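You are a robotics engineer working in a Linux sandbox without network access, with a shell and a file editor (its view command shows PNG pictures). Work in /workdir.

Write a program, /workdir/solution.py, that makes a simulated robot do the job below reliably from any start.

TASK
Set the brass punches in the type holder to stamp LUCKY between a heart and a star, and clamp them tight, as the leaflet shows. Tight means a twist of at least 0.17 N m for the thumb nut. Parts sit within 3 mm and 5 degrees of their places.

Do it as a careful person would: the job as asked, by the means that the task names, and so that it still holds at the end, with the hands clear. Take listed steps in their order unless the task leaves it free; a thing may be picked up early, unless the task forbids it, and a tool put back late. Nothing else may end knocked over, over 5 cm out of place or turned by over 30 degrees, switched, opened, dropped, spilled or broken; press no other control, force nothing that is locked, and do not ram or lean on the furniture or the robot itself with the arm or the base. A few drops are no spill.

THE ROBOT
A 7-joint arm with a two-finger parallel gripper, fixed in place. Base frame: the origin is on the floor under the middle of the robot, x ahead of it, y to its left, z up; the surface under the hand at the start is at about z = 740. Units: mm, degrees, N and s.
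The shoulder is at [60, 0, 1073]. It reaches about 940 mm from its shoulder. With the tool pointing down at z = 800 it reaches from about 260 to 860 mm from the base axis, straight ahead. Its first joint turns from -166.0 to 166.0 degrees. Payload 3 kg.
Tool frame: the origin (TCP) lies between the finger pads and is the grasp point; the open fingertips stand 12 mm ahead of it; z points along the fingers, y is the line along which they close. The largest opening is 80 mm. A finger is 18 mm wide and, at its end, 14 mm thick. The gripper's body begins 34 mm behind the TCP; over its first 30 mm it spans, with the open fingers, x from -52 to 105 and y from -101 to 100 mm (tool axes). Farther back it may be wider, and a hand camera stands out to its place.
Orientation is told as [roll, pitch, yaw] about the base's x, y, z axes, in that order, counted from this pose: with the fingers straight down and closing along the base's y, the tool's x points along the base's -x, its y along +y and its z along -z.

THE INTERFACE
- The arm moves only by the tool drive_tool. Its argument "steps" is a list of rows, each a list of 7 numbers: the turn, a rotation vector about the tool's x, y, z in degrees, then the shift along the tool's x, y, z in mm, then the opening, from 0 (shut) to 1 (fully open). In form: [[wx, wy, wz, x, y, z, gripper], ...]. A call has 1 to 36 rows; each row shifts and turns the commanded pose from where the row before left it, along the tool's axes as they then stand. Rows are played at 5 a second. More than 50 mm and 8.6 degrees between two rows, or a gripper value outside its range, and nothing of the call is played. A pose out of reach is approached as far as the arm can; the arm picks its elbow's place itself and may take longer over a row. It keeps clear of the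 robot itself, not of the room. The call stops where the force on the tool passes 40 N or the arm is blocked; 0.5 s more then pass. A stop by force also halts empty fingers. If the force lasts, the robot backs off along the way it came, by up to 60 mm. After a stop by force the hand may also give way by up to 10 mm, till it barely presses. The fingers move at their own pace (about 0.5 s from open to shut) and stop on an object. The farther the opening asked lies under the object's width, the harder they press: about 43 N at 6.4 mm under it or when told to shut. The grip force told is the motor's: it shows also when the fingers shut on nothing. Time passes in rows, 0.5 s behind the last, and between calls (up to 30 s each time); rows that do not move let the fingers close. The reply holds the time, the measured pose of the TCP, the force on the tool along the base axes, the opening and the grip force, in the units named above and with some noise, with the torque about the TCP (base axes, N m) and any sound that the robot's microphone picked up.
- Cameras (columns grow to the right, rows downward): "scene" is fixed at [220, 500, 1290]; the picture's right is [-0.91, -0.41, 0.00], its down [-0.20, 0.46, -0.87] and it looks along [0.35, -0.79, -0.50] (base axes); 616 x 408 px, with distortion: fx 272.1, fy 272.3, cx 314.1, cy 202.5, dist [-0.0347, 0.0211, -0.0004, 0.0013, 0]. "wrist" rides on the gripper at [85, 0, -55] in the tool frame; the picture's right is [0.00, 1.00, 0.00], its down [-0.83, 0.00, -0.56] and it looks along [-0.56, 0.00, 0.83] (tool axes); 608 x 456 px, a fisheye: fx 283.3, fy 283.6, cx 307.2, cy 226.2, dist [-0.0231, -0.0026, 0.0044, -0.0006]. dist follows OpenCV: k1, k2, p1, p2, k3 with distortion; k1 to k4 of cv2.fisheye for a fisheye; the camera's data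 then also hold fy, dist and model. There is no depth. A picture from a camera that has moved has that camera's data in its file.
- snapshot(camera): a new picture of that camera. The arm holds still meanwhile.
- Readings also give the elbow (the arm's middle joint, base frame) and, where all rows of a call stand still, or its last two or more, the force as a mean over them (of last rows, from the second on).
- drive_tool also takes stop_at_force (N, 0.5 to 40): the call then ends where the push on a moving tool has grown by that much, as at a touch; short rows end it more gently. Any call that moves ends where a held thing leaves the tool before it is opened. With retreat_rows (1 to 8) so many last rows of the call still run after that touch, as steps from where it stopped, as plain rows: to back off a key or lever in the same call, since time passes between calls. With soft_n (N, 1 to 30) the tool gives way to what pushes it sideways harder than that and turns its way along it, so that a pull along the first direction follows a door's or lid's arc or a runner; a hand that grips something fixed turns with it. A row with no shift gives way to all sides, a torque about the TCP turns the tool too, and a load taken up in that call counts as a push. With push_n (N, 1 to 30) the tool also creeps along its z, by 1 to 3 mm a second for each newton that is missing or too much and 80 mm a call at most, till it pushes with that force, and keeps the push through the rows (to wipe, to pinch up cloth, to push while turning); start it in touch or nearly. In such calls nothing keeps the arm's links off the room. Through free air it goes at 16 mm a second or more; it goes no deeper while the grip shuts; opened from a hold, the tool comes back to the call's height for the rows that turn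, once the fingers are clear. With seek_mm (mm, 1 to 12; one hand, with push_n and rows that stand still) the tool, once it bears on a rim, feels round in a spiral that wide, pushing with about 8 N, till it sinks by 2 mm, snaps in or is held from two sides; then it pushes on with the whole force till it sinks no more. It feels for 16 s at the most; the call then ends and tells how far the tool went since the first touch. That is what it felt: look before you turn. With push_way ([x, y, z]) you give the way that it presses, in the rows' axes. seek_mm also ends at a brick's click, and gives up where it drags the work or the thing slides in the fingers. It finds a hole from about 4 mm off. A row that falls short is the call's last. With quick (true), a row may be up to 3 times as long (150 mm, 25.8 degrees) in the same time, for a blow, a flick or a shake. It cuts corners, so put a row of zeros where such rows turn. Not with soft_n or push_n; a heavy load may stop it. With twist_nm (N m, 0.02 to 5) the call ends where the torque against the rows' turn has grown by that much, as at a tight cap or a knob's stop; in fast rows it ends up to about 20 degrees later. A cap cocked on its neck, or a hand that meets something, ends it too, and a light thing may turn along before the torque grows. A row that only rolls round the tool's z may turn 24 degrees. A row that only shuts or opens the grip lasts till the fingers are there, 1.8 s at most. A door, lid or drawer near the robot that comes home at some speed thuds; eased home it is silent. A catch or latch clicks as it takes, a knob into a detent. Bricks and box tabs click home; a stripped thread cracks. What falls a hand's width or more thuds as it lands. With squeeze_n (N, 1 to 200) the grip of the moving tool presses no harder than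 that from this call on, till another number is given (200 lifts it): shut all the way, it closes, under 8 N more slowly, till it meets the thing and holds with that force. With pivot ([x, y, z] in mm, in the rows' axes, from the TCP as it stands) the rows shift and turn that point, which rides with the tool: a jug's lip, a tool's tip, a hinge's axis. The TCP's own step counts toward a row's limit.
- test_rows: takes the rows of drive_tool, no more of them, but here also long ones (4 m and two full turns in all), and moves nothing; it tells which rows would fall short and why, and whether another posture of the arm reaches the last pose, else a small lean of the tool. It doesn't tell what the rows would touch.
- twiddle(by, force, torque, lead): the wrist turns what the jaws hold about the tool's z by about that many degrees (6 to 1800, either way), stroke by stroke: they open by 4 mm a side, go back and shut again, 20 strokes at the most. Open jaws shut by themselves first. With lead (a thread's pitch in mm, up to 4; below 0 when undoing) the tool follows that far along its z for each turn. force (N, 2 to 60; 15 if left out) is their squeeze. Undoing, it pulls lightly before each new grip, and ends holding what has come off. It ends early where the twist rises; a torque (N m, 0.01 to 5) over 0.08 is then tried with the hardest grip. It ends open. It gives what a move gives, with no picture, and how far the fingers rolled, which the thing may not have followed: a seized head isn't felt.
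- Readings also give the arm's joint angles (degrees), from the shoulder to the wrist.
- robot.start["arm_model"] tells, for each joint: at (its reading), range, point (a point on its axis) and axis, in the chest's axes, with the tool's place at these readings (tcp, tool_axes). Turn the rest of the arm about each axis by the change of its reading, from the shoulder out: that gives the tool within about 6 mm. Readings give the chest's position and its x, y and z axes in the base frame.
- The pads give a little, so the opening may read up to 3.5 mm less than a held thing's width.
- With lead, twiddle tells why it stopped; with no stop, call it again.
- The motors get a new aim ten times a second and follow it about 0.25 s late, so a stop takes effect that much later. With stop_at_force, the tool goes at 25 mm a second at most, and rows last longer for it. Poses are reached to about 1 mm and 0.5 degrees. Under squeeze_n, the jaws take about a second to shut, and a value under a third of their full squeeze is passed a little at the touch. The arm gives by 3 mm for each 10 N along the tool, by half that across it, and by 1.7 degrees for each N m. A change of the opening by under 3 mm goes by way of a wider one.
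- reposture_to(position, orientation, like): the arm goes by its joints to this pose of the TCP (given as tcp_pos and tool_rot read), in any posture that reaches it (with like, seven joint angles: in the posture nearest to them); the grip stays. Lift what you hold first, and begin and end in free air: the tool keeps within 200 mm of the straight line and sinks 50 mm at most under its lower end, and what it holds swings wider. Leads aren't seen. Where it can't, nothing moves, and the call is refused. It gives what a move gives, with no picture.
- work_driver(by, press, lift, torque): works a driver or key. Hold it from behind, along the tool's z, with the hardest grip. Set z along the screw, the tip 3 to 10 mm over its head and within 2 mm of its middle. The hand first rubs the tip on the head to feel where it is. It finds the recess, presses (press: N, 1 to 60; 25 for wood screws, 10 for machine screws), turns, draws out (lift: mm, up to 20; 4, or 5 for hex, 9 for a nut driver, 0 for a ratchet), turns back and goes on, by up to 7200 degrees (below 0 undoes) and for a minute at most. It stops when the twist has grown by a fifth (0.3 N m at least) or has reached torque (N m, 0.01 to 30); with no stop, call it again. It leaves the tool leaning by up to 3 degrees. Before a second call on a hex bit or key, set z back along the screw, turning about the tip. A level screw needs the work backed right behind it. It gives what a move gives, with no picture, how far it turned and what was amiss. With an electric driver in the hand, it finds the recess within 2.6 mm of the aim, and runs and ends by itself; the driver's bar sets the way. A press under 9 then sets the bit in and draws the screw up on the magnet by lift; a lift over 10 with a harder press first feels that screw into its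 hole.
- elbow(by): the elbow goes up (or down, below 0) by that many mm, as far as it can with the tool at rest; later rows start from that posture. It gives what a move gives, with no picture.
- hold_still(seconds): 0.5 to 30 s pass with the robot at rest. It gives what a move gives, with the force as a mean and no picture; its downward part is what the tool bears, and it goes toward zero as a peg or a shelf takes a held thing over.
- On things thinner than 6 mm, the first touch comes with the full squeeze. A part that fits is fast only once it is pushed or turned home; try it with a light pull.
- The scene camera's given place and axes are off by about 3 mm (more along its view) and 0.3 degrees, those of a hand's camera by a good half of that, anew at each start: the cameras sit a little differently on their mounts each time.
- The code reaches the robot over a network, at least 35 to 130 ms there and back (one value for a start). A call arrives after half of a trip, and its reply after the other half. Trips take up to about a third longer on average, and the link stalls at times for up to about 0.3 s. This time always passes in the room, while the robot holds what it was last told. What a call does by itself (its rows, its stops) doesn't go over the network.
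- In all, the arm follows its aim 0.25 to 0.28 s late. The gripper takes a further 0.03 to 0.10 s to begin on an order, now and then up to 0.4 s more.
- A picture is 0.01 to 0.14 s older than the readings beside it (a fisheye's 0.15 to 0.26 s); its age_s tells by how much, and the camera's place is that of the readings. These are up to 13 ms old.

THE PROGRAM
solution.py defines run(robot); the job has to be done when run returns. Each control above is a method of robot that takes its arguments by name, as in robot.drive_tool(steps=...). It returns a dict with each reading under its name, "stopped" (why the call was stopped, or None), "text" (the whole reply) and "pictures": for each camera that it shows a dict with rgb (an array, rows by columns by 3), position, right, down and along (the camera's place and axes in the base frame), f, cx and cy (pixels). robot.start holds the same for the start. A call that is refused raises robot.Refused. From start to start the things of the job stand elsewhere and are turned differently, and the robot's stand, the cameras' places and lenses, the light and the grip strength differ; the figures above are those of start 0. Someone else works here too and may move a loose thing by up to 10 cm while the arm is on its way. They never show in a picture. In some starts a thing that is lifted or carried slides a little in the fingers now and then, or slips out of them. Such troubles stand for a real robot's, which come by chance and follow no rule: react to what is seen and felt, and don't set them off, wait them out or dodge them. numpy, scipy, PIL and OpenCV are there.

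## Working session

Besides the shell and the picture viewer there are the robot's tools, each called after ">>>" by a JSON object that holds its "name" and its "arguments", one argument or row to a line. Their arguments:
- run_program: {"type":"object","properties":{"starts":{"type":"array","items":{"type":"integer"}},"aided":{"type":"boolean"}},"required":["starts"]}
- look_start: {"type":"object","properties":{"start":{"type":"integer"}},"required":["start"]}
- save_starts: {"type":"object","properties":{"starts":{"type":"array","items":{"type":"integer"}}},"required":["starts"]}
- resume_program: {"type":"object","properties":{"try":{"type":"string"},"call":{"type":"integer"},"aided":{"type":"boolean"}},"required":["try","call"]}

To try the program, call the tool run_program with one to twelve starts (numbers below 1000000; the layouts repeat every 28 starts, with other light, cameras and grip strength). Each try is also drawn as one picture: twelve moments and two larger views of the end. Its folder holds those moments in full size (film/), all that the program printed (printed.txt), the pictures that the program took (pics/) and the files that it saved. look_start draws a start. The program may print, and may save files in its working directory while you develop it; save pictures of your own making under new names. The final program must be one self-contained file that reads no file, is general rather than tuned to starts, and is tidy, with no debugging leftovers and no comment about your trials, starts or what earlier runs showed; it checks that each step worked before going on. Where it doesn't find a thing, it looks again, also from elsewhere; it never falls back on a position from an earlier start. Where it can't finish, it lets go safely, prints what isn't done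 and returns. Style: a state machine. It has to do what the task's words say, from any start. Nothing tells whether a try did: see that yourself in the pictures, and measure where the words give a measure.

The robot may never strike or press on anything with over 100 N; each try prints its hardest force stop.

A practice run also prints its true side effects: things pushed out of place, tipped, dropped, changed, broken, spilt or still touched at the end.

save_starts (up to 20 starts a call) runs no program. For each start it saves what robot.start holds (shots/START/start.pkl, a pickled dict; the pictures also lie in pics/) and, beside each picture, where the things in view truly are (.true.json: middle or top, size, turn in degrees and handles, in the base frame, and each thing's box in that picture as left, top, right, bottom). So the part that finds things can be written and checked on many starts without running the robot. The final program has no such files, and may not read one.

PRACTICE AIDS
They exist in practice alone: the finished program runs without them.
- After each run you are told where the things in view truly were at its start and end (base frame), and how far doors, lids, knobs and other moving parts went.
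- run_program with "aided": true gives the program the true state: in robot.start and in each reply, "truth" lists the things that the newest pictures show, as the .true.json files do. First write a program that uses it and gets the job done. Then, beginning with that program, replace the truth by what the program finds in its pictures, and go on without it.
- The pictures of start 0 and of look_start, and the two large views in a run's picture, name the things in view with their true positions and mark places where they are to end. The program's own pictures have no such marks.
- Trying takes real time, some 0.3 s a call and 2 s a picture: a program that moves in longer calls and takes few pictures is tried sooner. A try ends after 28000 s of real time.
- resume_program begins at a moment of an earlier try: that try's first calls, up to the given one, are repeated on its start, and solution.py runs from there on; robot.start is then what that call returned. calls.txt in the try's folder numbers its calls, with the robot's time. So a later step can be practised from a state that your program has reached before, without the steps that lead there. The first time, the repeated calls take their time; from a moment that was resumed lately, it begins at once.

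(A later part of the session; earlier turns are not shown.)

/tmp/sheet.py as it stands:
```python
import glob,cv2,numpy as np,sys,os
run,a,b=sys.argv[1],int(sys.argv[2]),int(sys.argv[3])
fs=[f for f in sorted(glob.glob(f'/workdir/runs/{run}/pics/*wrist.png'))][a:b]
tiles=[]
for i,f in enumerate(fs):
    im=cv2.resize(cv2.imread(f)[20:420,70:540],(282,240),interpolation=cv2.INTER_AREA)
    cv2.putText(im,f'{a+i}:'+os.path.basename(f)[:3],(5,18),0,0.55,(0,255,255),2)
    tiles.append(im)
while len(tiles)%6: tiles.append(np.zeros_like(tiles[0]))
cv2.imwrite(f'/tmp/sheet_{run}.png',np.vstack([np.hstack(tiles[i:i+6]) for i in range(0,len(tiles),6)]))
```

View /tmp/sheet_032_start115.png

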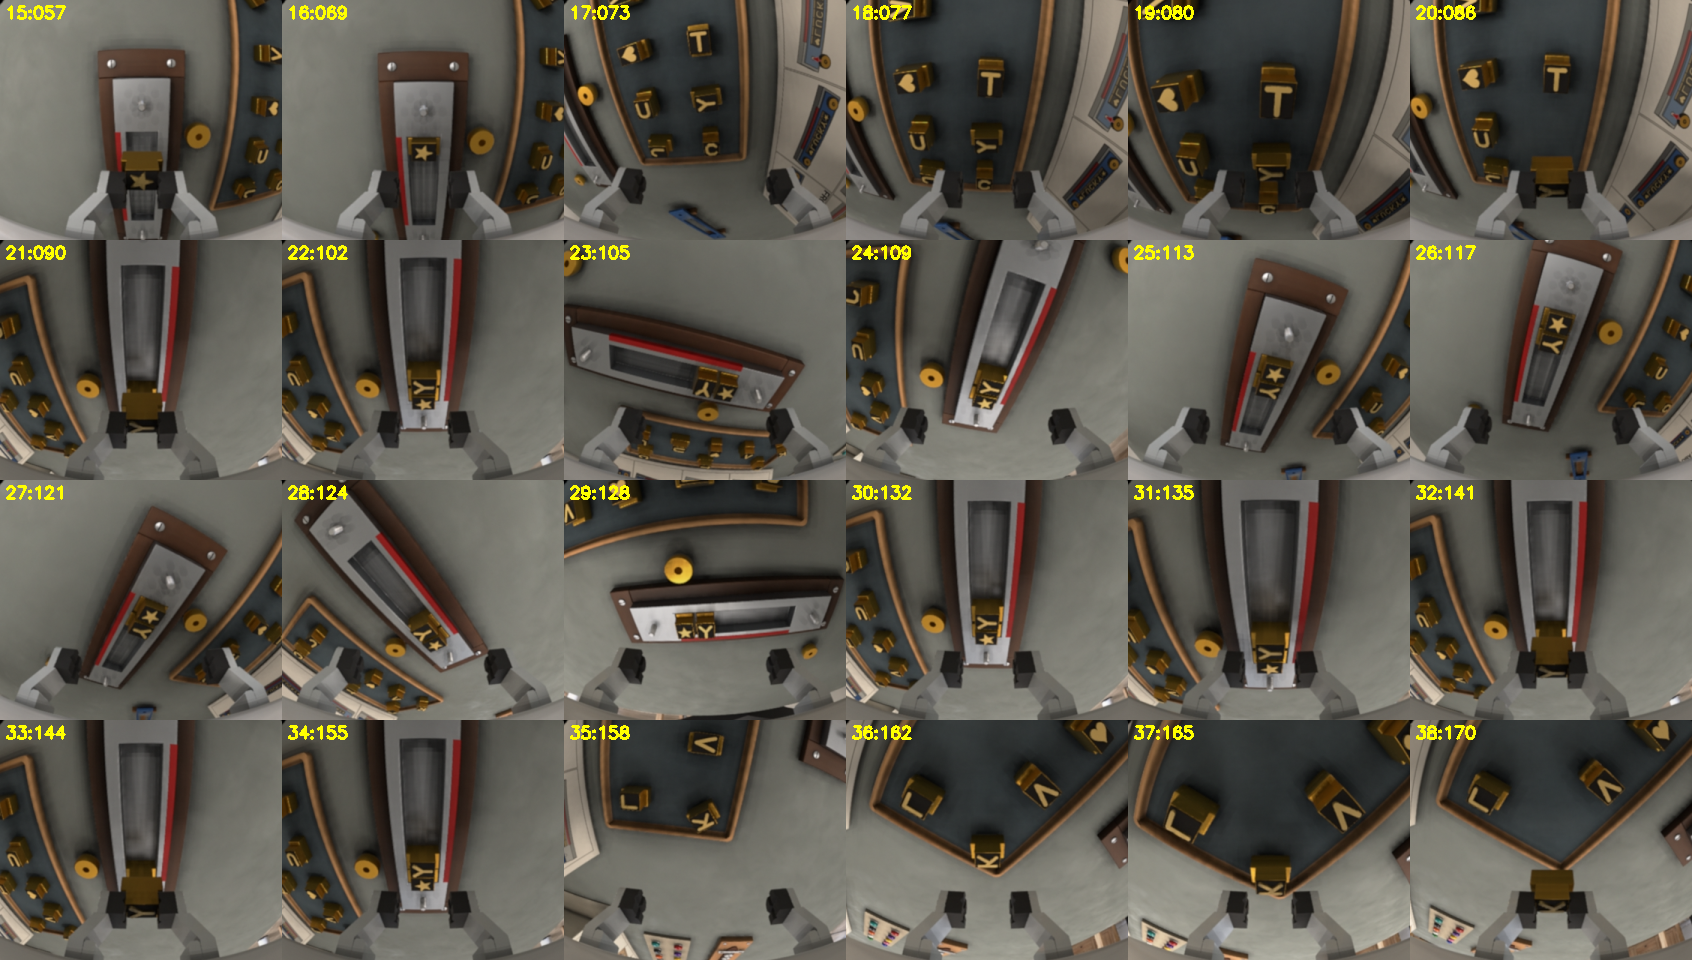

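View /tmp/sheet_032_start116.png

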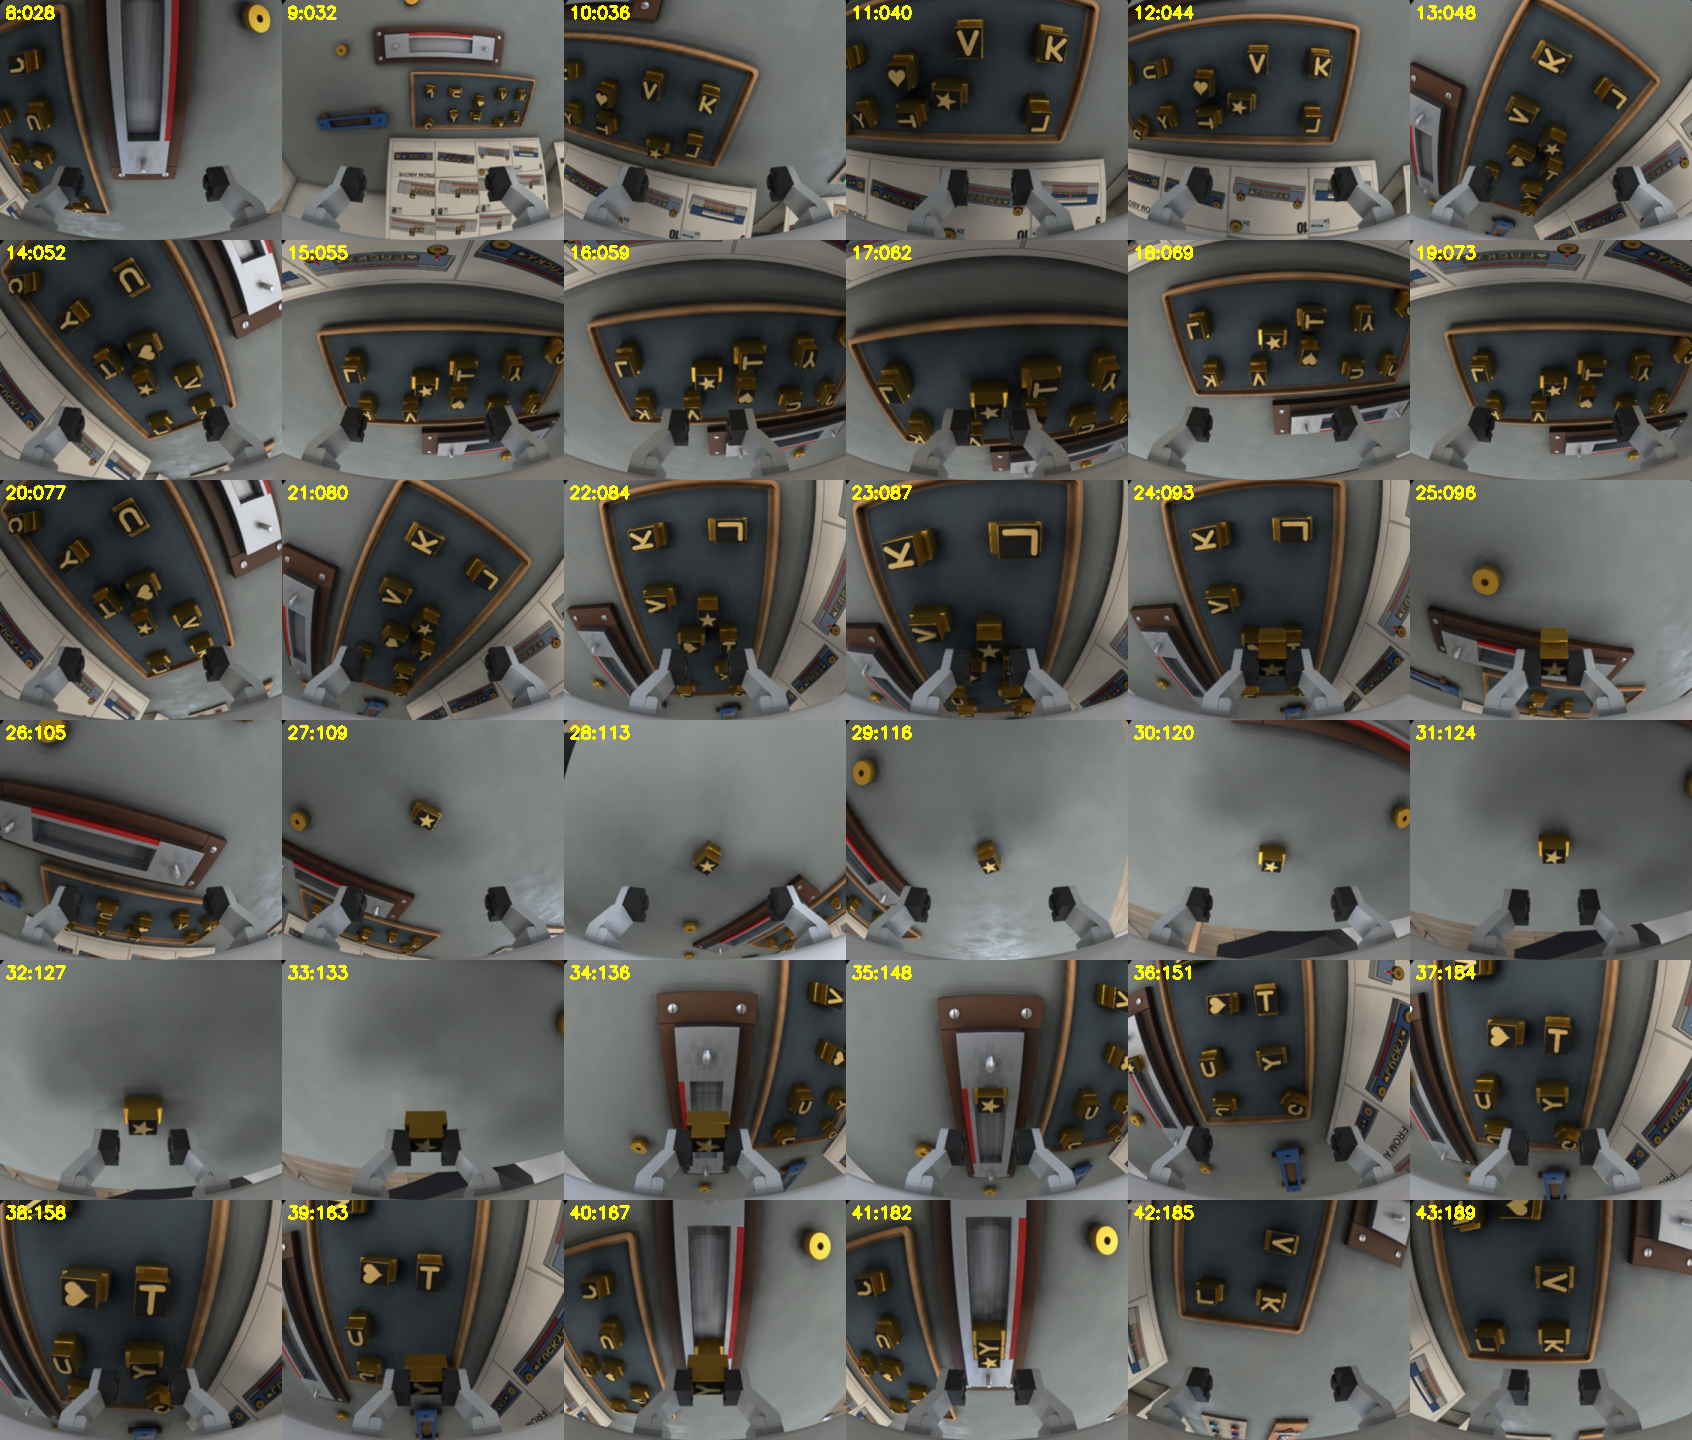

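View /tmp/s119a.png

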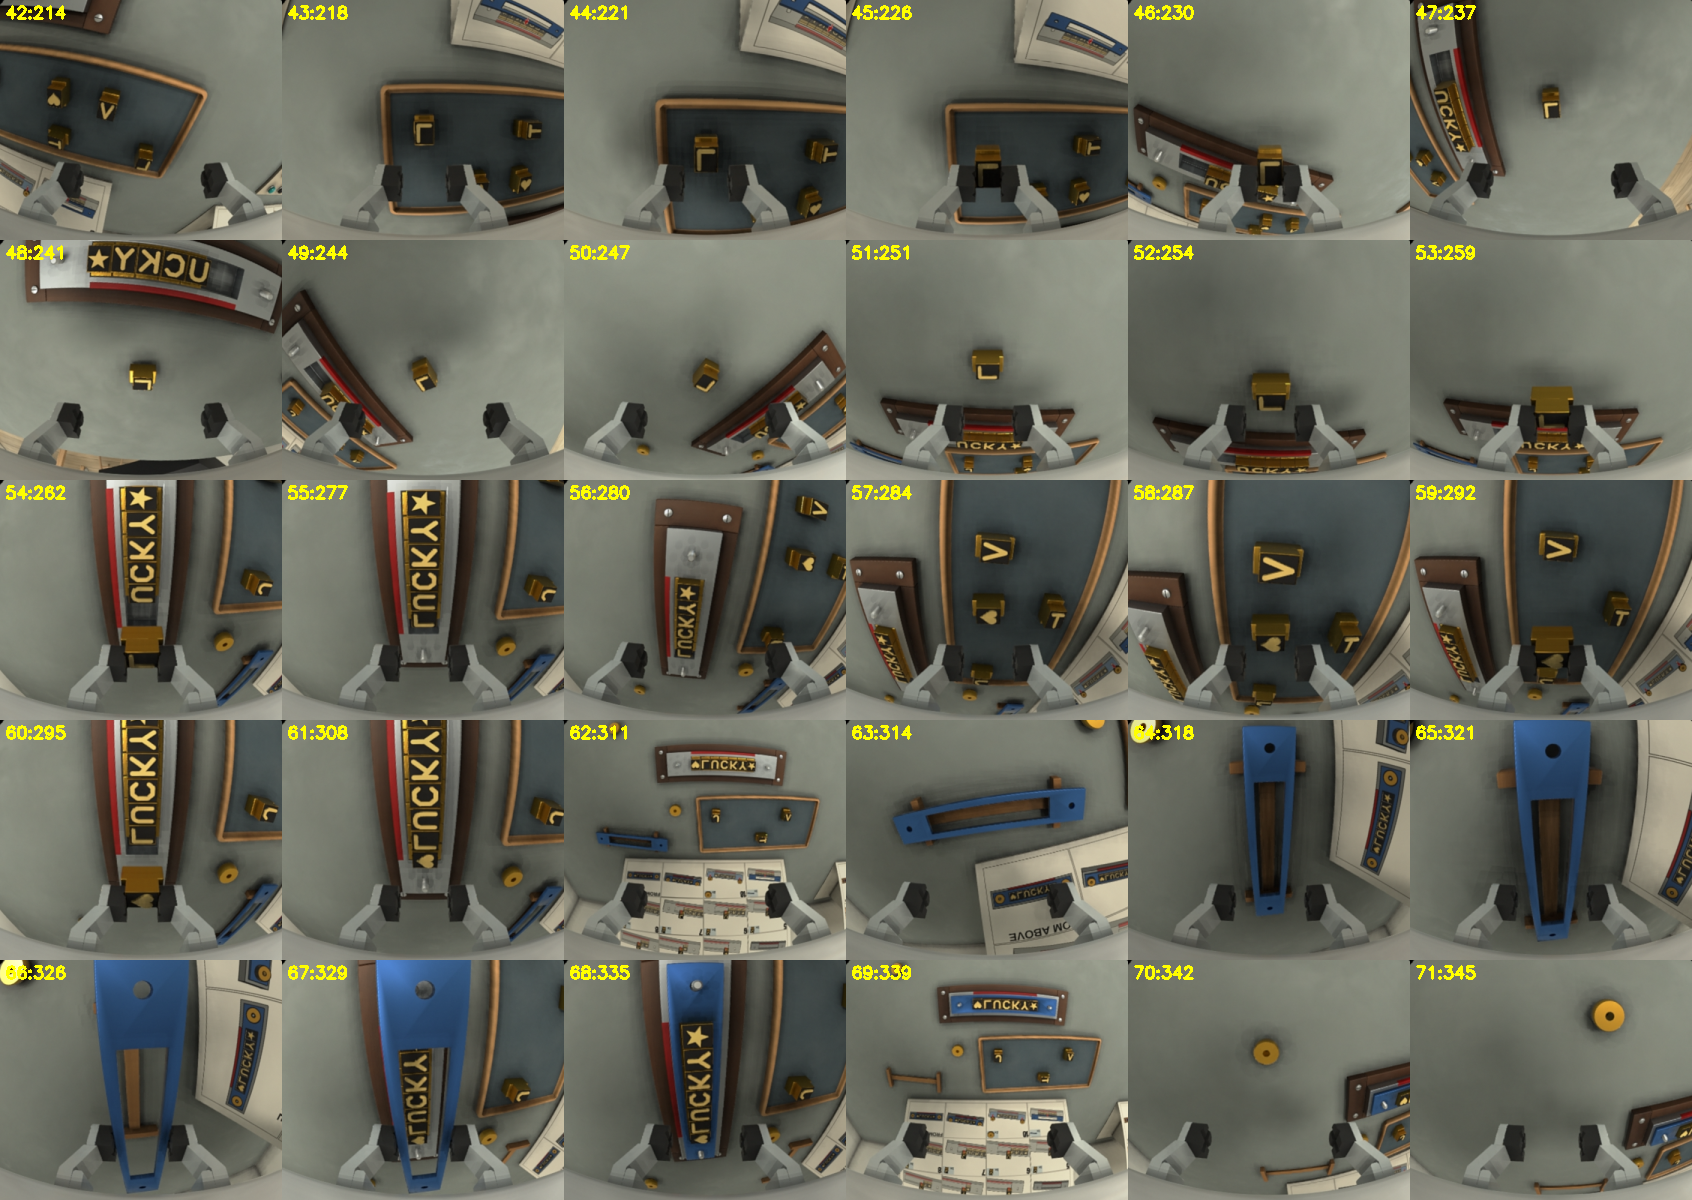

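View /tmp/sheet_032_start119.png

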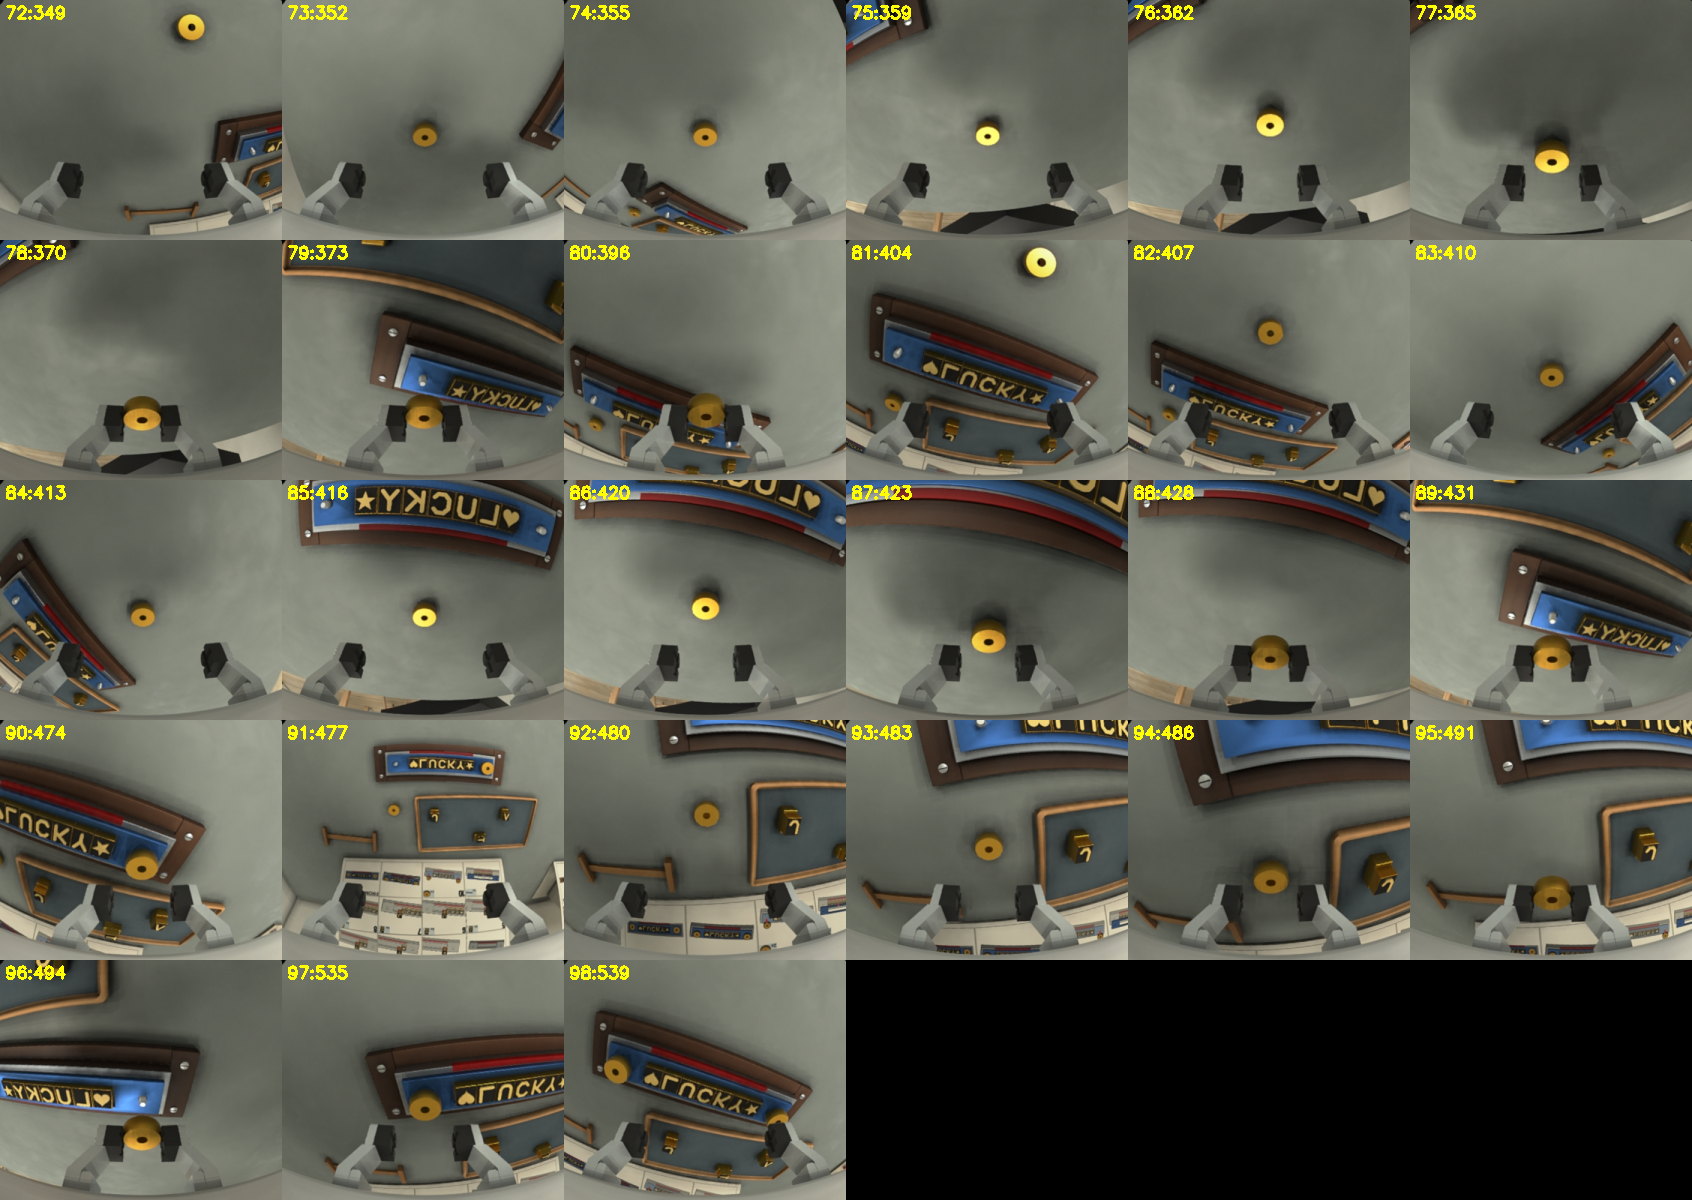

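>>> {"name": "run_program", "arguments": {
  "starts": [124,125,126,127,5003,17011,42042,77777,123456,314159,654321,999983]
}}

```text
start 124: the program ran to its end; ended at 763 s after 338 calls; force stops 0; side effects: none; picture: runs/033_start124/film.png
truly, at the start (base frame, mm): star punch middle [453.0, 703.0, 756.0], turned -44.0 degrees; letter y punch middle [534.0, 641.0, 756.0], turned 145.0 degrees; letter k punch middle [379.0, 690.0, 756.0], turned -38.0 degrees; letter c punch middle [574.0, 609.0, 756.0], turned -128.0 degrees; letter u punch middle [499.0, 596.0, 756.0], turned 52.0 degrees; letter l punch middle [427.0, 746.0, 756.0], turned 25.0 degrees; heart punch middle [459.0, 628.0, 756.0], turned -34.0 degrees; keeper plate middle [734.0, 411.0, 754.0], turned -63.0 degrees; thumb nut middle [576.0, 343.0, 747.0], turned -64.0 degrees; thumb nut middle [614.0, 510.0, 747.0], turned -58.0 degrees; type holder middle [445.0, 502.0, 756.0], turned -45.0 degrees; letter v punch middle [419.0, 659.0, 756.0], turned 142.0 degrees
truly, at the end (base frame, mm): star punch middle [411.0, 536.0, 760.0], turned -45.0 degrees; letter y punch middle [423.0, 525.0, 760.0], turned -45.0 degrees; letter k punch middle [434.0, 514.0, 760.0], turned -45.0 degrees; letter c punch middle [445.0, 502.0, 760.0], turned -45.0 degrees; letter u punch middle [456.0, 491.0, 760.0], turned -45.0 degrees; letter l punch middle [468.0, 479.0, 760.0], turned -45.0 degrees; heart punch middle [479.0, 468.0, 760.0], turned -45.0 degrees; keeper plate middle [446.0, 502.0, 762.0], turned -45.0 degrees; thumb nut middle [389.0, 558.0, 772.0], turned 111.0 degrees; thumb nut middle [502.0, 445.0, 772.0], turned 72.0 degrees; letter j punch middle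 [540.0, 565.0, 756.0], turned -43.0 degrees; type holder middle [445.0, 502.0, 756.0], turned -45.0 degrees; type tray middle [476.0, 650.0, 745.0], turned -38.0 degrees; letter t punch middle [493.0, 672.0, 756.0], turned 52.0 degrees; letter v punch middle [419.0, 659.0, 756.0], turned 142.0 degrees; leaflet middle [666.0, 764.0, 873.0], turned -49.0 degrees
The row is set and both nuts are tight.

start 125: the program ran to its end; ended at 918 s after 406 calls; force stops 0; side effects: none; picture: runs/033_start125/film.png
truly, at the start (base frame, mm): star punch middle [384.0, 710.0, 756.0], turned -48.0 degrees; letter y punch middle [459.0, 641.0, 756.0], turned 141.0 degrees; letter k punch middle [308.0, 727.0, 756.0], turned 59.0 degrees; letter c punch middle [497.0, 606.0, 756.0], turned -132.0 degrees; letter u punch middle [420.0, 624.0, 756.0], turned -39.0 degrees; letter l punch middle [347.0, 744.0, 756.0], turned 138.0 degrees; heart punch middle [384.0, 634.0, 756.0], turned -38.0 degrees; keeper plate middle [572.0, 370.0, 754.0], turned -60.0 degrees; thumb nut middle [519.0, 495.0, 747.0], turned -41.0 degrees; thumb nut middle [648.0, 412.0, 747.0], turned -130.0 degrees
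truly, at the end (base frame, mm): star punch middle [341.0, 536.0, 760.0], turned -45.0 degrees; letter y punch middle [352.0, 525.0, 760.0], turned -45.0 degrees; letter k punch middle [363.0, 513.0, 760.0], turned -45.0 degrees; letter c punch middle [375.0, 502.0, 760.0], turned -45.0 degrees; letter u punch middle [386.0, 490.0, 760.0], turned -45.0 degrees; letter l punch middle [398.0, 479.0, 760.0], turned -45.0 degrees; heart punch middle [409.0, 468.0, 760.0], turned -45.0 degrees; keeper plate middle [375.0, 501.0, 762.0], turned -45.0 degrees; thumb nut middle [431.0, 445.0, 772.0], turned -76.0 degrees; thumb nut middle [318.0, 559.0, 772.0], turned 38.0 degrees; letter j punch middle [459.0, 565.0, 756.0], turned -47.0 degrees; type holder middle [375.0, 502.0, 756.0], turned -45.0 degrees; letter t punch middle [422.0, 675.0, 756.0], turned 48.0 degrees; type tray middle [403.0, 655.0, 745.0], turned -42.0 degrees; letter v punch middle [346.0, 668.0, 756.0], turned 138.0 degrees; keeper rest middle [572.0, 370.0, 746.0], turned -60.0 degrees
K, approach: it doesn't lie as it seemed to
K, pick: the fingers are empty
right nut, pick: the fingers are empty
The row is set and both nuts are tight.

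start 126: the program ran to its end; ended at 759 s after 339 calls; force stops 0; side effects: none; picture: runs/033_start126/film.png
truly, at the start (base frame, mm): star punch middle [439.0, 703.0, 756.0], turned -49.0 degrees; letter y punch middle [513.0, 633.0, 756.0], turned 140.0 degrees; letter k punch middle [363.0, 697.0, 756.0], turned -43.0 degrees; letter c punch middle [550.0, 598.0, 756.0], turned -133.0 degrees; letter u punch middle [475.0, 592.0, 756.0], turned 47.0 degrees; letter l punch middle [402.0, 738.0, 756.0], turned 137.0 degrees; heart punch middle [438.0, 627.0, 756.0], turned -39.0 degrees; keeper plate middle [707.0, 440.0, 754.0], turned -54.0 degrees; thumb nut middle [574.0, 301.0, 747.0], turned 18.0 degrees; thumb nut middle [542.0, 343.0, 747.0], turned -172.0 degrees; type holder middle [410.0, 467.0, 756.0], turned -45.0 degrees; letter j punch middle [512.0, 557.0, 756.0], turned -48.0 degrees; letter v punch middle [400.0, 662.0, 756.0], turned 137.0 degrees; type tray middle [457.0, 647.0, 745.0], turned -43.0 degrees; letter t punch middle [476.0, 668.0, 756.0], turned 47.0 degrees
truly, at the end (base frame, mm): star punch middle [376.0, 501.0, 760.0], turned -45.0 degrees; letter y punch middle [387.0, 489.0, 760.0], turned -45.0 degrees; letter k punch middle [399.0, 478.0, 760.0], turned -45.0 degrees; letter c punch middle [410.0, 467.0, 760.0], turned -45.0 degrees; letter u punch middle [421.0, 455.0, 760.0], turned -45.0 degrees; letter l punch middle [432.0, 444.0, 760.0], turned -45.0 degrees; heart punch middle [444.0, 432.0, 760.0], turned -45.0 degrees; keeper plate middle [410.0, 466.0, 762.0], turned -45.0 degrees; thumb nut middle [354.0, 523.0, 772.0], turned -179.0 degrees; thumb nut middle [466.0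, 410.0, 772.0], turned -41.0 degrees; type holder middle [410.0, 466.0, 756.0], turned -45.0 degrees; letter j punch middle [512.0, 557.0, 756.0], turned -48.0 degrees; type tray middle [457.0, 647.0, 745.0], turned -43.0 degrees; letter t punch middle [476.0, 668.0, 756.0], turned 47.0 degrees; letter v punch middle [400.0, 662.0, 756.0], turned 137.0 degrees; leaflet middle [657.0, 713.0, 873.0], turned -45.0 degrees
The row is set and both nuts are tight.

start 127: the program ran to its end; ended at 962 s after 433 calls; force stops 0; side effects: none; picture: runs/033_start127/film.png
truly, at the start (base frame, mm): star punch middle [735.0, 342.0, 756.0], turned -91.0 degrees; letter y punch middle [764.0, 242.0, 756.0], turned -7.0 degrees; letter k punch middle [675.0, 388.0, 756.0], turned -85.0 degrees; letter c punch middle [749.0, 190.0, 756.0], turned -175.0 degrees; letter u punch middle [689.0, 235.0, 756.0], turned 5.0 degrees; letter l punch middle [731.0, 393.0, 756.0], turned 95.0 degrees; heart punch middle [684.0, 286.0, 756.0], turned -81.0 degrees; keeper plate middle [734.0, -11.0, 754.0], turned -109.0 degrees; thumb nut middle [492.0, 53.0, 747.0], turned -147.0 degrees; thumb nut middle [632.0, -97.0, 747.0], turned 119.0 degrees; type holder middle [570.0, 140.0, 756.0], turned -90.0 degrees; letter j punch middle [694.0, 184.0, 756.0], turned -90.0 degrees; letter v punch middle [680.0, 337.0, 756.0], turned 95.0 degrees; type tray middle [712.0, 289.0, 745.0], turned -85.0 degrees; letter t punch middle [740.0, 291.0, 756.0], turned 5.0 degrees
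truly, at the end (base frame, mm): star punch middle [570.0, 188.0, 760.0], turned -90.0 degrees; letter y punch middle [570.0, 172.0, 760.0], turned -90.0 degrees; letter k punch middle [570.0, 156.0, 760.0], turned -90.0 degrees; letter c punch middle [570.0, 140.0, 760.0], turned -90.0 degrees; letter u punch middle [570.0, 124.0, 760.0], turned -90.0 degrees; letter l punch middle [570.0, 108.0, 760.0], turned -90.0 degrees; heart punch middle [569.0, 91.0, 760.0], turned -90.0 degrees; keeper plate middle [570.0, 140.0, 762.0], turned -90.0 degrees; thumb nut middle [570.0, 60.0, 772.0], turned -13.0 degrees; thumb nut middle [570.0, 220.0, 772.0], turned -72.0 degrees; type holder middle [570.0, 140.0, 756.0], turned -90.0 degrees; letter j punch middle [696.0, 186.0, 756.0], turned -89.0 degrees; keeper rest middle [734.0, -11.0, 746.0], turned -109.0 degrees; type tray middle [712.0, 289.0, 745.0], turned -85.0 degrees; letter t punch middle [740.0, 291.0, 756.0], turned 5.0 degrees; leaflet middle [915.0, 135.0, 873.0], turned -92.0 degrees
Y, approach: it doesn't lie as it seemed to
Y, set_punch: the fingers are empty
Y, pick: the hand met something
The row is set and both nuts are tight.

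start 5003: the program ran to its end; ended at 805 s after 369 calls; force stops 0; side effects: none; picture: runs/033_start5003/film.png
truly, at the start (base frame, mm): star punch middle [761.0, 333.0, 756.0], turned -99.0 degrees; letter y punch middle [757.0, 231.0, 756.0], turned 90.0 degrees; letter k punch middle [708.0, 386.0, 756.0], turned -93.0 degrees; letter c punch middle [755.0, 180.0, 756.0], turned 177.0 degrees; letter u punch middle [701.0, 233.0, 756.0], turned -3.0 degrees; letter l punch middle [764.0, 384.0, 756.0], turned 87.0 degrees; heart punch middle [703.0, 284.0, 756.0], turned -89.0 degrees; keeper plate middle [765.0, -56.0, 754.0], turned -87.0 degrees; thumb nut middle [475.0, -56.0, 747.0], turned -47.0 degrees; thumb nut middle [533.0, -139.0, 747.0], turned 74.0 degrees
truly, at the end (base frame, mm): star punch middle [570.0, 188.0, 760.0], turned -91.0 degrees; letter y punch middle [570.0, 172.0, 760.0], turned -90.0 degrees; letter k punch middle [570.0, 156.0, 760.0], turned -90.0 degrees; letter c punch middle [570.0, 140.0, 760.0], turned -90.0 degrees; letter u punch middle [570.0, 124.0, 760.0], turned -90.0 degrees; letter l punch middle [570.0, 107.0, 760.0], turned -91.0 degrees; heart punch middle [570.0, 91.0, 760.0], turned -90.0 degrees; keeper plate middle [570.0, 139.0, 762.0], turned -90.0 degrees; thumb nut middle [570.0, 60.0, 772.0], turned 99.0 degrees; thumb nut middle [570.0, 220.0, 772.0], turned 169.0 degrees; type holder middle [570.0, 140.0, 756.0], turned -90.0 degrees; letter j punch middle [699.0, 182.0, 756.0], turned -98.0 degrees; type tray middle [731.0, 283.0, 745.0], turned -93.0 degrees; letter t punch middle [759.0, 282.0, 756.0], turned -3.0 degrees; keeper rest middle [765.0, -56.0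, 746.0], turned -87.0 degrees; letter v punch middle [706.0, 335.0, 756.0], turned 87.0 degrees
The row is set and both nuts are tight.

start 17011: the program ran to its end; ended at 793 s after 352 calls; force stops 0; side effects: none; picture: runs/033_start17011/film.png
truly, at the start (base frame, mm): star punch middle [735.0, 342.0, 756.0], turned -91.0 degrees; letter y punch middle [764.0, 242.0, 756.0], turned -7.0 degrees; letter k punch middle [675.0, 388.0, 756.0], turned -85.0 degrees; letter c punch middle [749.0, 190.0, 756.0], turned -175.0 degrees; letter u punch middle [689.0, 235.0, 756.0], turned 5.0 degrees; letter l punch middle [731.0, 393.0, 756.0], turned 95.0 degrees; heart punch middle [684.0, 286.0, 756.0], turned -81.0 degrees; keeper plate middle [734.0, -11.0, 754.0], turned -109.0 degrees; thumb nut middle [492.0, 53.0, 747.0], turned -147.0 degrees; thumb nut middle [632.0, -97.0, 747.0], turned 119.0 degrees; type holder middle [570.0, 140.0, 756.0], turned -90.0 degrees; keeper rest middle [734.0, -11.0, 746.0], turned -109.0 degrees
truly, at the end (base frame, mm): star punch middle [570.0, 189.0, 760.0], turned -90.0 degrees; letter y punch middle [570.0, 173.0, 760.0], turned -90.0 degrees; letter k punch middle [570.0, 156.0, 760.0], turned -90.0 degrees; letter c punch middle [570.0, 140.0, 760.0], turned -90.0 degrees; letter u punch middle [570.0, 124.0, 760.0], turned -90.0 degrees; letter l punch middle [570.0, 108.0, 760.0], turned -90.0 degrees; heart punch middle [570.0, 92.0, 760.0], turned -90.0 degrees; keeper plate middle [570.0, 140.0, 762.0], turned -90.0 degrees; thumb nut middle [570.0, 60.0, 772.0], turned -21.0 degrees; thumb nut middle [570.0, 220.0, 772.0], turned -73.0 degrees; type holder middle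 [570.0, 140.0, 756.0], turned -90.0 degrees; letter j punch middle [694.0, 184.0, 756.0], turned -90.0 degrees; keeper rest middle [734.0, -11.0, 746.0], turned -109.0 degrees; type tray middle [712.0, 289.0, 745.0], turned -85.0 degrees; letter t punch middle [740.0, 291.0, 756.0], turned 5.0 degrees; leaflet middle [915.0, 135.0, 873.0], turned -92.0 degrees
L, approach: it doesn't lie as it seemed to
The row is set and both nuts are tight.

start 42042: the program ran to its end; ended at 890 s after 412 calls; force stops 0; side effects: none; picture: runs/033_start42042/film.png
truly, at the start (base frame, mm): star punch middle [439.0, 703.0, 756.0], turned -49.0 degrees; letter y punch middle [513.0, 633.0, 756.0], turned 140.0 degrees; letter k punch middle [363.0, 697.0, 756.0], turned -43.0 degrees; letter c punch middle [550.0, 598.0, 756.0], turned -133.0 degrees; letter u punch middle [475.0, 592.0, 756.0], turned 47.0 degrees; letter l punch middle [402.0, 738.0, 756.0], turned 137.0 degrees; heart punch middle [438.0, 627.0, 756.0], turned -39.0 degrees; keeper plate middle [707.0, 440.0, 754.0], turned -54.0 degrees; thumb nut middle [574.0, 301.0, 747.0], turned 18.0 degrees; thumb nut middle [542.0, 343.0, 747.0], turned -172.0 degrees; type holder middle [410.0, 467.0, 756.0], turned -45.0 degrees; letter j punch middle [512.0, 557.0, 756.0], turned -48.0 degrees; letter v punch middle [400.0, 662.0, 756.0], turned 137.0 degrees; type tray middle [457.0, 647.0, 745.0], turned -43.0 degrees; keeper rest middle [707.0, 440.0, 746.0], turned -54.0 degrees; letter t punch middle [476.0, 668.0, 756.0], turned 47.0 degrees
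truly, at the end (base frame, mm): star punch middle [376.0, 501.0, 760.0], turned -45.0 degrees; letter y punch middle [388.0, 490.0, 760.0], turned -45.0 degrees; letter k punch middle [399.0, 478.0, 760.0], turned -45.0 degrees; letter c punch middle [410.0, 467.0, 760.0], turned -45.0 degrees; letter u punch middle [421.0, 455.0, 760.0], turned -45.0 degrees; letter l punch middle [433.0, 444.0, 760.0], turned -45.0 degrees; heart punch middle [444.0, 432.0, 760.0], turned -45.0 degrees; keeper plate middle [411.0, 466.0, 762.0], turned -45.0 degrees; thumb nut middle [354.0, 523.0, 772.0], turned 169.0 degrees; thumb nut middle [467.0, 410.0, 772.0], turned -34.0 degrees; type holder middle [410.0, 467.0, 756.0], turned -45.0 degrees; letter j punch middle [512.0, 557.0, 756.0], turned -48.0 degrees; type tray middle [457.0, 647.0, 745.0], turned -43.0 degrees; letter t punch middle [476.0, 668.0, 756.0], turned 47.0 degrees; letter v punch middle [400.0, 662.0, 756.0], turned 137.0 degrees; leaflet middle [657.0, 713.0, 873.0], turned -45.0 degrees
L, set_punch: the fingers are empty
heart, pick: the fingers are empty
The row is set and both nuts are tight.

start 77777: the program ran to its end; ended at 782 s after 335 calls; force stops 0; side effects: none; picture: runs/033_start77777/film.png
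truly, at the start (base frame, mm): star punch middle [439.0, 681.0, 756.0], turned -50.0 degrees; letter y punch middle [512.0, 610.0, 756.0], turned 139.0 degrees; letter k punch middle [364.0, 677.0, 756.0], turned -44.0 degrees; letter c punch middle [549.0, 590.0, 756.0], turned 6.0 degrees; letter u punch middle [462.0, 557.0, 756.0], turned 61.0 degrees; letter l punch middle [403.0, 717.0, 756.0], turned 136.0 degrees; heart punch middle [437.0, 606.0, 756.0], turned -40.0 degrees; keeper plate middle [703.0, 393.0, 754.0], turned -42.0 degrees; thumb nut middle [557.0, 355.0, 747.0], turned -51.0 degrees; thumb nut middle [630.0, 529.0, 747.0], turned -83.0 degrees; type holder middle [410.0, 467.0, 756.0], turned -45.0 degrees; letter v punch middle [400.0, 641.0, 756.0], turned 136.0 degrees; type tray middle [456.0, 626.0, 745.0], turned -44.0 degrees
truly, at the end (base frame, mm): star punch middle [376.0, 501.0, 760.0], turned -45.0 degrees; letter y punch middle [387.0, 490.0, 760.0], turned -45.0 degrees; letter k punch middle [398.0, 478.0, 760.0], turned -45.0 degrees; letter c punch middle [410.0, 467.0, 760.0], turned -45.0 degrees; letter u punch middle [421.0, 456.0, 760.0], turned -45.0 degrees; letter l punch middle [432.0, 444.0, 760.0], turned -45.0 degrees; heart punch middle [444.0, 433.0, 760.0], turned -45.0 degrees; keeper plate middle [409.0, 467.0, 762.0], turned -45.0 degrees; thumb nut middle [466.0, 410.0, 772.0], turned 83.0 degrees; thumb nut middle [353.0, 523.0, 772.0], turned 87.0 degrees; letter j punch middle [510.0, 534.0, 756.0], turned -49.0 degrees; type holder middle [410.0, 467.0, 756.0], turned -45.0 degrees; type tray middle [456.0, 626.0, 745.0], turned -44.0 degrees; letter t punch middle [476.0, 646.0, 756.0],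 turned 46.0 degrees; letter v punch middle [400.0, 641.0, 756.0], turned 136.0 degrees; leaflet middle [693.0, 668.0, 873.0], turned -43.0 degrees
The row is set and both nuts are tight.

start 123456: the program ran to its end; ended at 1101 s after 505 calls; force stops 0; side effects: none; picture: runs/033_start123456/film.png
truly, at the start (base frame, mm): star punch middle [388.0, 723.0, 756.0], turned 47.0 degrees; letter y punch middle [458.0, 630.0, 756.0], turned 138.0 degrees; letter k punch middle [310.0, 699.0, 756.0], turned -45.0 degrees; letter c punch middle [509.0, 605.0, 756.0], turned -81.0 degrees; letter u punch middle [418.0, 591.0, 756.0], turned 45.0 degrees; letter l punch middle [350.0, 739.0, 756.0], turned 135.0 degrees; heart punch middle [395.0, 642.0, 756.0], turned 128.0 degrees; keeper plate middle [638.0, 472.0, 754.0], turned -41.0 degrees; thumb nut middle [349.0, 404.0, 747.0], turned -48.0 degrees; thumb nut middle [509.0, 365.0, 747.0], turned 135.0 degrees
truly, at the end (base frame, mm): star punch middle [341.0, 536.0, 760.0], turned -45.0 degrees; letter y punch middle [353.0, 525.0, 760.0], turned -45.0 degrees; letter k punch middle [364.0, 513.0, 760.0], turned -45.0 degrees; letter c punch middle [375.0, 502.0, 760.0], turned -45.0 degrees; letter u punch middle [386.0, 491.0, 760.0], turned -45.0 degrees; letter l punch middle [397.0, 479.0, 760.0], turned -45.0 degrees; heart punch middle [409.0, 468.0, 760.0], turned -45.0 degrees; keeper plate middle [375.0, 501.0, 762.0], turned -46.0 degrees; thumb nut middle [431.0, 445.0, 772.0], turned 73.0 degrees; thumb nut middle [319.0, 559.0, 772.0], turned -58.0 degrees; letter j punch middle [454.0, 555.0, 756.0], turned -50.0 degrees; type holder middle [375.0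, 502.0, 756.0], turned -45.0 degrees; letter t punch middle [422.0, 666.0, 756.0], turned 45.0 degrees; type tray middle [402.0, 647.0, 745.0], turned -45.0 degrees; letter v punch middle [346.0, 663.0, 756.0], turned 135.0 degrees; keeper rest middle [638.0, 472.0, 746.0], turned -41.0 degrees
L, set_punch: the fingers are empty
The row is set and both nuts are tight.

start 314159: the program ran to its end; ended at 790 s after 355 calls; force stops 0; side effects: none; picture: runs/033_start314159/film.png
truly, at the start (base frame, mm): star punch middle [762.0, 218.0, 756.0], turned 78.0 degrees; letter y punch middle [750.0, 127.0, 756.0], turned 93.0 degrees; letter k punch middle [694.0, 280.0, 756.0], turned -90.0 degrees; letter c punch middle [751.0, 76.0, 756.0], turned -180.0 degrees; letter u punch middle [694.0, 127.0, 756.0], turned 0.0 degrees; letter l punch middle [750.0, 280.0, 756.0], turned 90.0 degrees; heart punch middle [694.0, 178.0, 756.0], turned -86.0 degrees; keeper plate middle [714.0, -208.0, 754.0], turned -78.0 degrees; thumb nut middle [534.0, -152.0, 747.0], turned 73.0 degrees; thumb nut middle [731.0, -68.0, 747.0], turned 84.0 degrees; type holder middle [570.0, 40.0, 756.0], turned -90.0 degrees; keeper rest middle [714.0, -208.0, 746.0], turned -78.0 degrees; letter j punch middle [695.0, 76.0, 756.0], turned -95.0 degrees
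truly, at the end (base frame, mm): star punch middle [570.0, 88.0, 760.0], turned -90.0 degrees; letter y punch middle [570.0, 72.0, 760.0], turned -90.0 degrees; letter k punch middle [570.0, 56.0, 760.0], turned -90.0 degrees; letter c punch middle [570.0, 40.0, 760.0], turned -90.0 degrees; letter u punch middle [570.0, 24.0, 760.0], turned -90.0 degrees; letter l punch middle [570.0, 8.0, 760.0], turned -90.0 degrees; heart punch middle [570.0, -8.0, 760.0], turned -90.0 degrees; keeper plate middle [569.0, 39.0, 762.0], turned -90.0 degrees; thumb nut middle [570.0, -40.0, 772.0], turned -152.0 degrees; thumb nut middle [570.0, 120.0, 772.0], turned -124.0 degrees; type holder middle [570.0, 40.0, 756.0], turned -90.0 degrees; letter j punch middle [695.0, 76.0, 756.0], turned -95.0 degrees; type tray middle [722.0, 178.0, 745.0], turned -90.0 degrees; letter t punch middle [750.0, 178.0, 756.0], turned 0.0 degrees; letter v punch middle [694.0, 229.0, 756.0], turned 90.0 degrees; leaflet middle [919.0, 40.0, 873.0], turned -90.0 degrees
U, approach: it doesn't lie as it seemed to
The row is set and both nuts are tight.

start 654321: the program ran to its end; ended at 756 s after 335 calls; force stops 0; side effects: none; picture: runs/033_start654321/film.png
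truly, at the start (base frame, mm): star punch middle [751.0, 133.0, 756.0], turned -97.0 degrees; letter y punch middle [750.0, 31.0, 756.0], turned 92.0 degrees; letter k punch middle [696.0, 185.0, 756.0], turned -91.0 degrees; letter c punch middle [750.0, -20.0, 756.0], turned 179.0 degrees; letter u punch middle [708.0, 16.0, 756.0], turned -117.0 degrees; letter l punch middle [752.0, 184.0, 756.0], turned 89.0 degrees; heart punch middle [706.0, 87.0, 756.0], turned 133.0 degrees; keeper plate middle [675.0, -269.0, 754.0], turned -77.0 degrees; thumb nut middle [485.0, -51.0, 747.0], turned -71.0 degrees; thumb nut middle [516.0, -274.0, 747.0], turned 84.0 degrees; type holder middle [570.0, -10.0, 756.0], turned -90.0 degrees; letter j punch middle [694.0, -19.0, 756.0], turned -96.0 degrees; letter v punch middle [695.0, 134.0, 756.0], turned 89.0 degrees; type tray middle [723.0, 83.0, 745.0], turned -91.0 degrees; keeper rest middle [675.0, -269.0, 746.0], turned -77.0 degrees; letter t punch middle [751.0, 82.0, 756.0], turned -1.0 degrees
truly, at the end (base frame, mm): star punch middle [570.0, 39.0, 760.0], turned -90.0 degrees; letter y punch middle [570.0, 23.0, 760.0], turned -90.0 degrees; letter k punch middle [570.0, 7.0, 760.0], turned -90.0 degrees; letter c punch middle [570.0, -9.0, 760.0], turned -90.0 degrees; letter u punch middle [570.0, -25.0, 760.0], turned -90.0 degrees; letter l punch middle [570.0, -41.0, 760.0], turned -90.0 degrees; heart punch middle [570.0, -57.0, 760.0], turned -90.0 degrees; keeper plate middle [570.0, -10.0, 762.0], turned -90.0 degrees; thumb nut middle [570.0, -90.0, 772.0], turned 39.0 degrees; thumb nut middle [570.0, 70.0, 772.0], turned -112.0 degrees; type holder middle [570.0, -10.0, 756.0], turned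 -90.0 degrees; letter j punch middle [694.0, -19.0, 756.0], turned -96.0 degrees; type tray middle [723.0, 83.0, 745.0], turned -91.0 degrees; letter t punch middle [751.0, 82.0, 756.0], turned -1.0 degrees; letter v punch middle [695.0, 134.0, 756.0], turned 89.0 degrees; keeper rest middle [675.0, -269.0, 746.0], turned -77.0 degrees
The row is set and both nuts are tight.

start 999983: the program ran to its end; ended at 858 s after 395 calls; force stops 0; side effects: none; picture: runs/033_start999983/film.png
truly, at the start (base frame, mm): star punch middle [761.0, 333.0, 756.0], turned -99.0 degrees; letter y punch middle [757.0, 231.0, 756.0], turned 90.0 degrees; letter k punch middle [708.0, 386.0, 756.0], turned -93.0 degrees; letter c punch middle [755.0, 180.0, 756.0], turned 177.0 degrees; letter u punch middle [701.0, 233.0, 756.0], turned -3.0 degrees; letter l punch middle [764.0, 384.0, 756.0], turned 87.0 degrees; heart punch middle [703.0, 284.0, 756.0], turned -89.0 degrees; keeper plate middle [765.0, -56.0, 754.0], turned -87.0 degrees; thumb nut middle [475.0, -56.0, 747.0], turned -47.0 degrees; thumb nut middle [533.0, -139.0, 747.0], turned 74.0 degrees; type holder middle [570.0, 140.0, 756.0], turned -90.0 degrees; letter j punch middle [699.0, 183.0, 756.0], turned -98.0 degrees; keeper rest middle [765.0, -56.0, 746.0], turned -87.0 degrees; type tray middle [731.0, 283.0, 745.0], turned -93.0 degrees
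truly, at the end (base frame, mm): star punch middle [570.0, 188.0, 760.0], turned -90.0 degrees; letter y punch middle [570.0, 172.0, 760.0], turned -90.0 degrees; letter k punch middle [570.0, 156.0, 760.0], turned -90.0 degrees; letter c punch middle [570.0, 140.0, 760.0], turned -90.0 degrees; letter u punch middle [570.0, 124.0, 760.0], turned -90.0 degrees; letter l punch middle [570.0, 108.0, 760.0], turned -90.0 degrees; heart punch middle [570.0, 91.0, 760.0], turned -90.0 degrees; keeper plate middle [570.0, 139.0, 762.0], turned -90.0 degrees; thumb nut middle [570.0, 60.0, 772.0], turned 101.0 degrees; thumb nut middle [570.0, 220.0, 772.0], turned 166.0 degrees; type holder middle [570.0, 140.0, 756.0], turned -90.0 degrees; letter j punch middle [699.0, 183.0, 756.0], turned -98.0 degrees; type tray middle [731.0, 283.0, 745.0], turned -93.0 degrees; letter t punch middle [759.0, 282.0, 756.0], turned -3.0 degrees; keeper rest middle [765.0, -56.0, 746.0], turned -87.0 degrees; letter v punch middle [705.0, 335.0, 756.0], turned 87.0 degrees
L, approach: it doesn't lie as it seemed to
The row is set and both nuts are tight.
```

```bash
cd /workdir && cat > /tmp/mont2.py <<'E'
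import glob,cv2,numpy as np
tiles=[]
for d in sorted(glob.glob('/workdir/runs/032_*'))+sorted(glob.glob('/workdir/runs/033_*')):
    fs=sorted(glob.glob(d+'/pics/*wrist.png'))
    im=cv2.resize(cv2.imread(fs[-1])[20:380,70:540],(329,252),interpolation=cv2.INTER_AREA)
    cv2.putText(im,d.split('start')[1]+f' ({len(fs)})',(5,20),0,0.6,(0,255,255),2)
    tiles.append(im)
tiles.append(np.zeros_like(tiles[0]))
cv2.imwrite('/tmp/ends03x.png',np.vstack([np.hstack(tiles[i:i+5]) for i in range(0,25,5)]))
E
python /tmp/mont2.py; python /tmp/sheet.py 033_start123456 44 92; python /tmp/sheet.py 033_start127 16 52; cmp solution.py runs/033_start124/solution.py && echo same; cat runs/03[123]_*/printed.txt | sed 's/^[^,]*, //' | sort | uniq -c; grep -l "empty" runs/03[123]_*/printed.txt | wc -l
```

```text
same
     36 The row is set and both nuts are tight.
     11 approach: it doesn't lie as it seemed to
      1 park: the fingers are empty
      5 pick: the fingers are empty
      2 pick: the hand met something
      1 set_nut: it doesn't go in
      4 set_punch: the fingers are empty
      1 verify: it doesn't sit in its place
8
```

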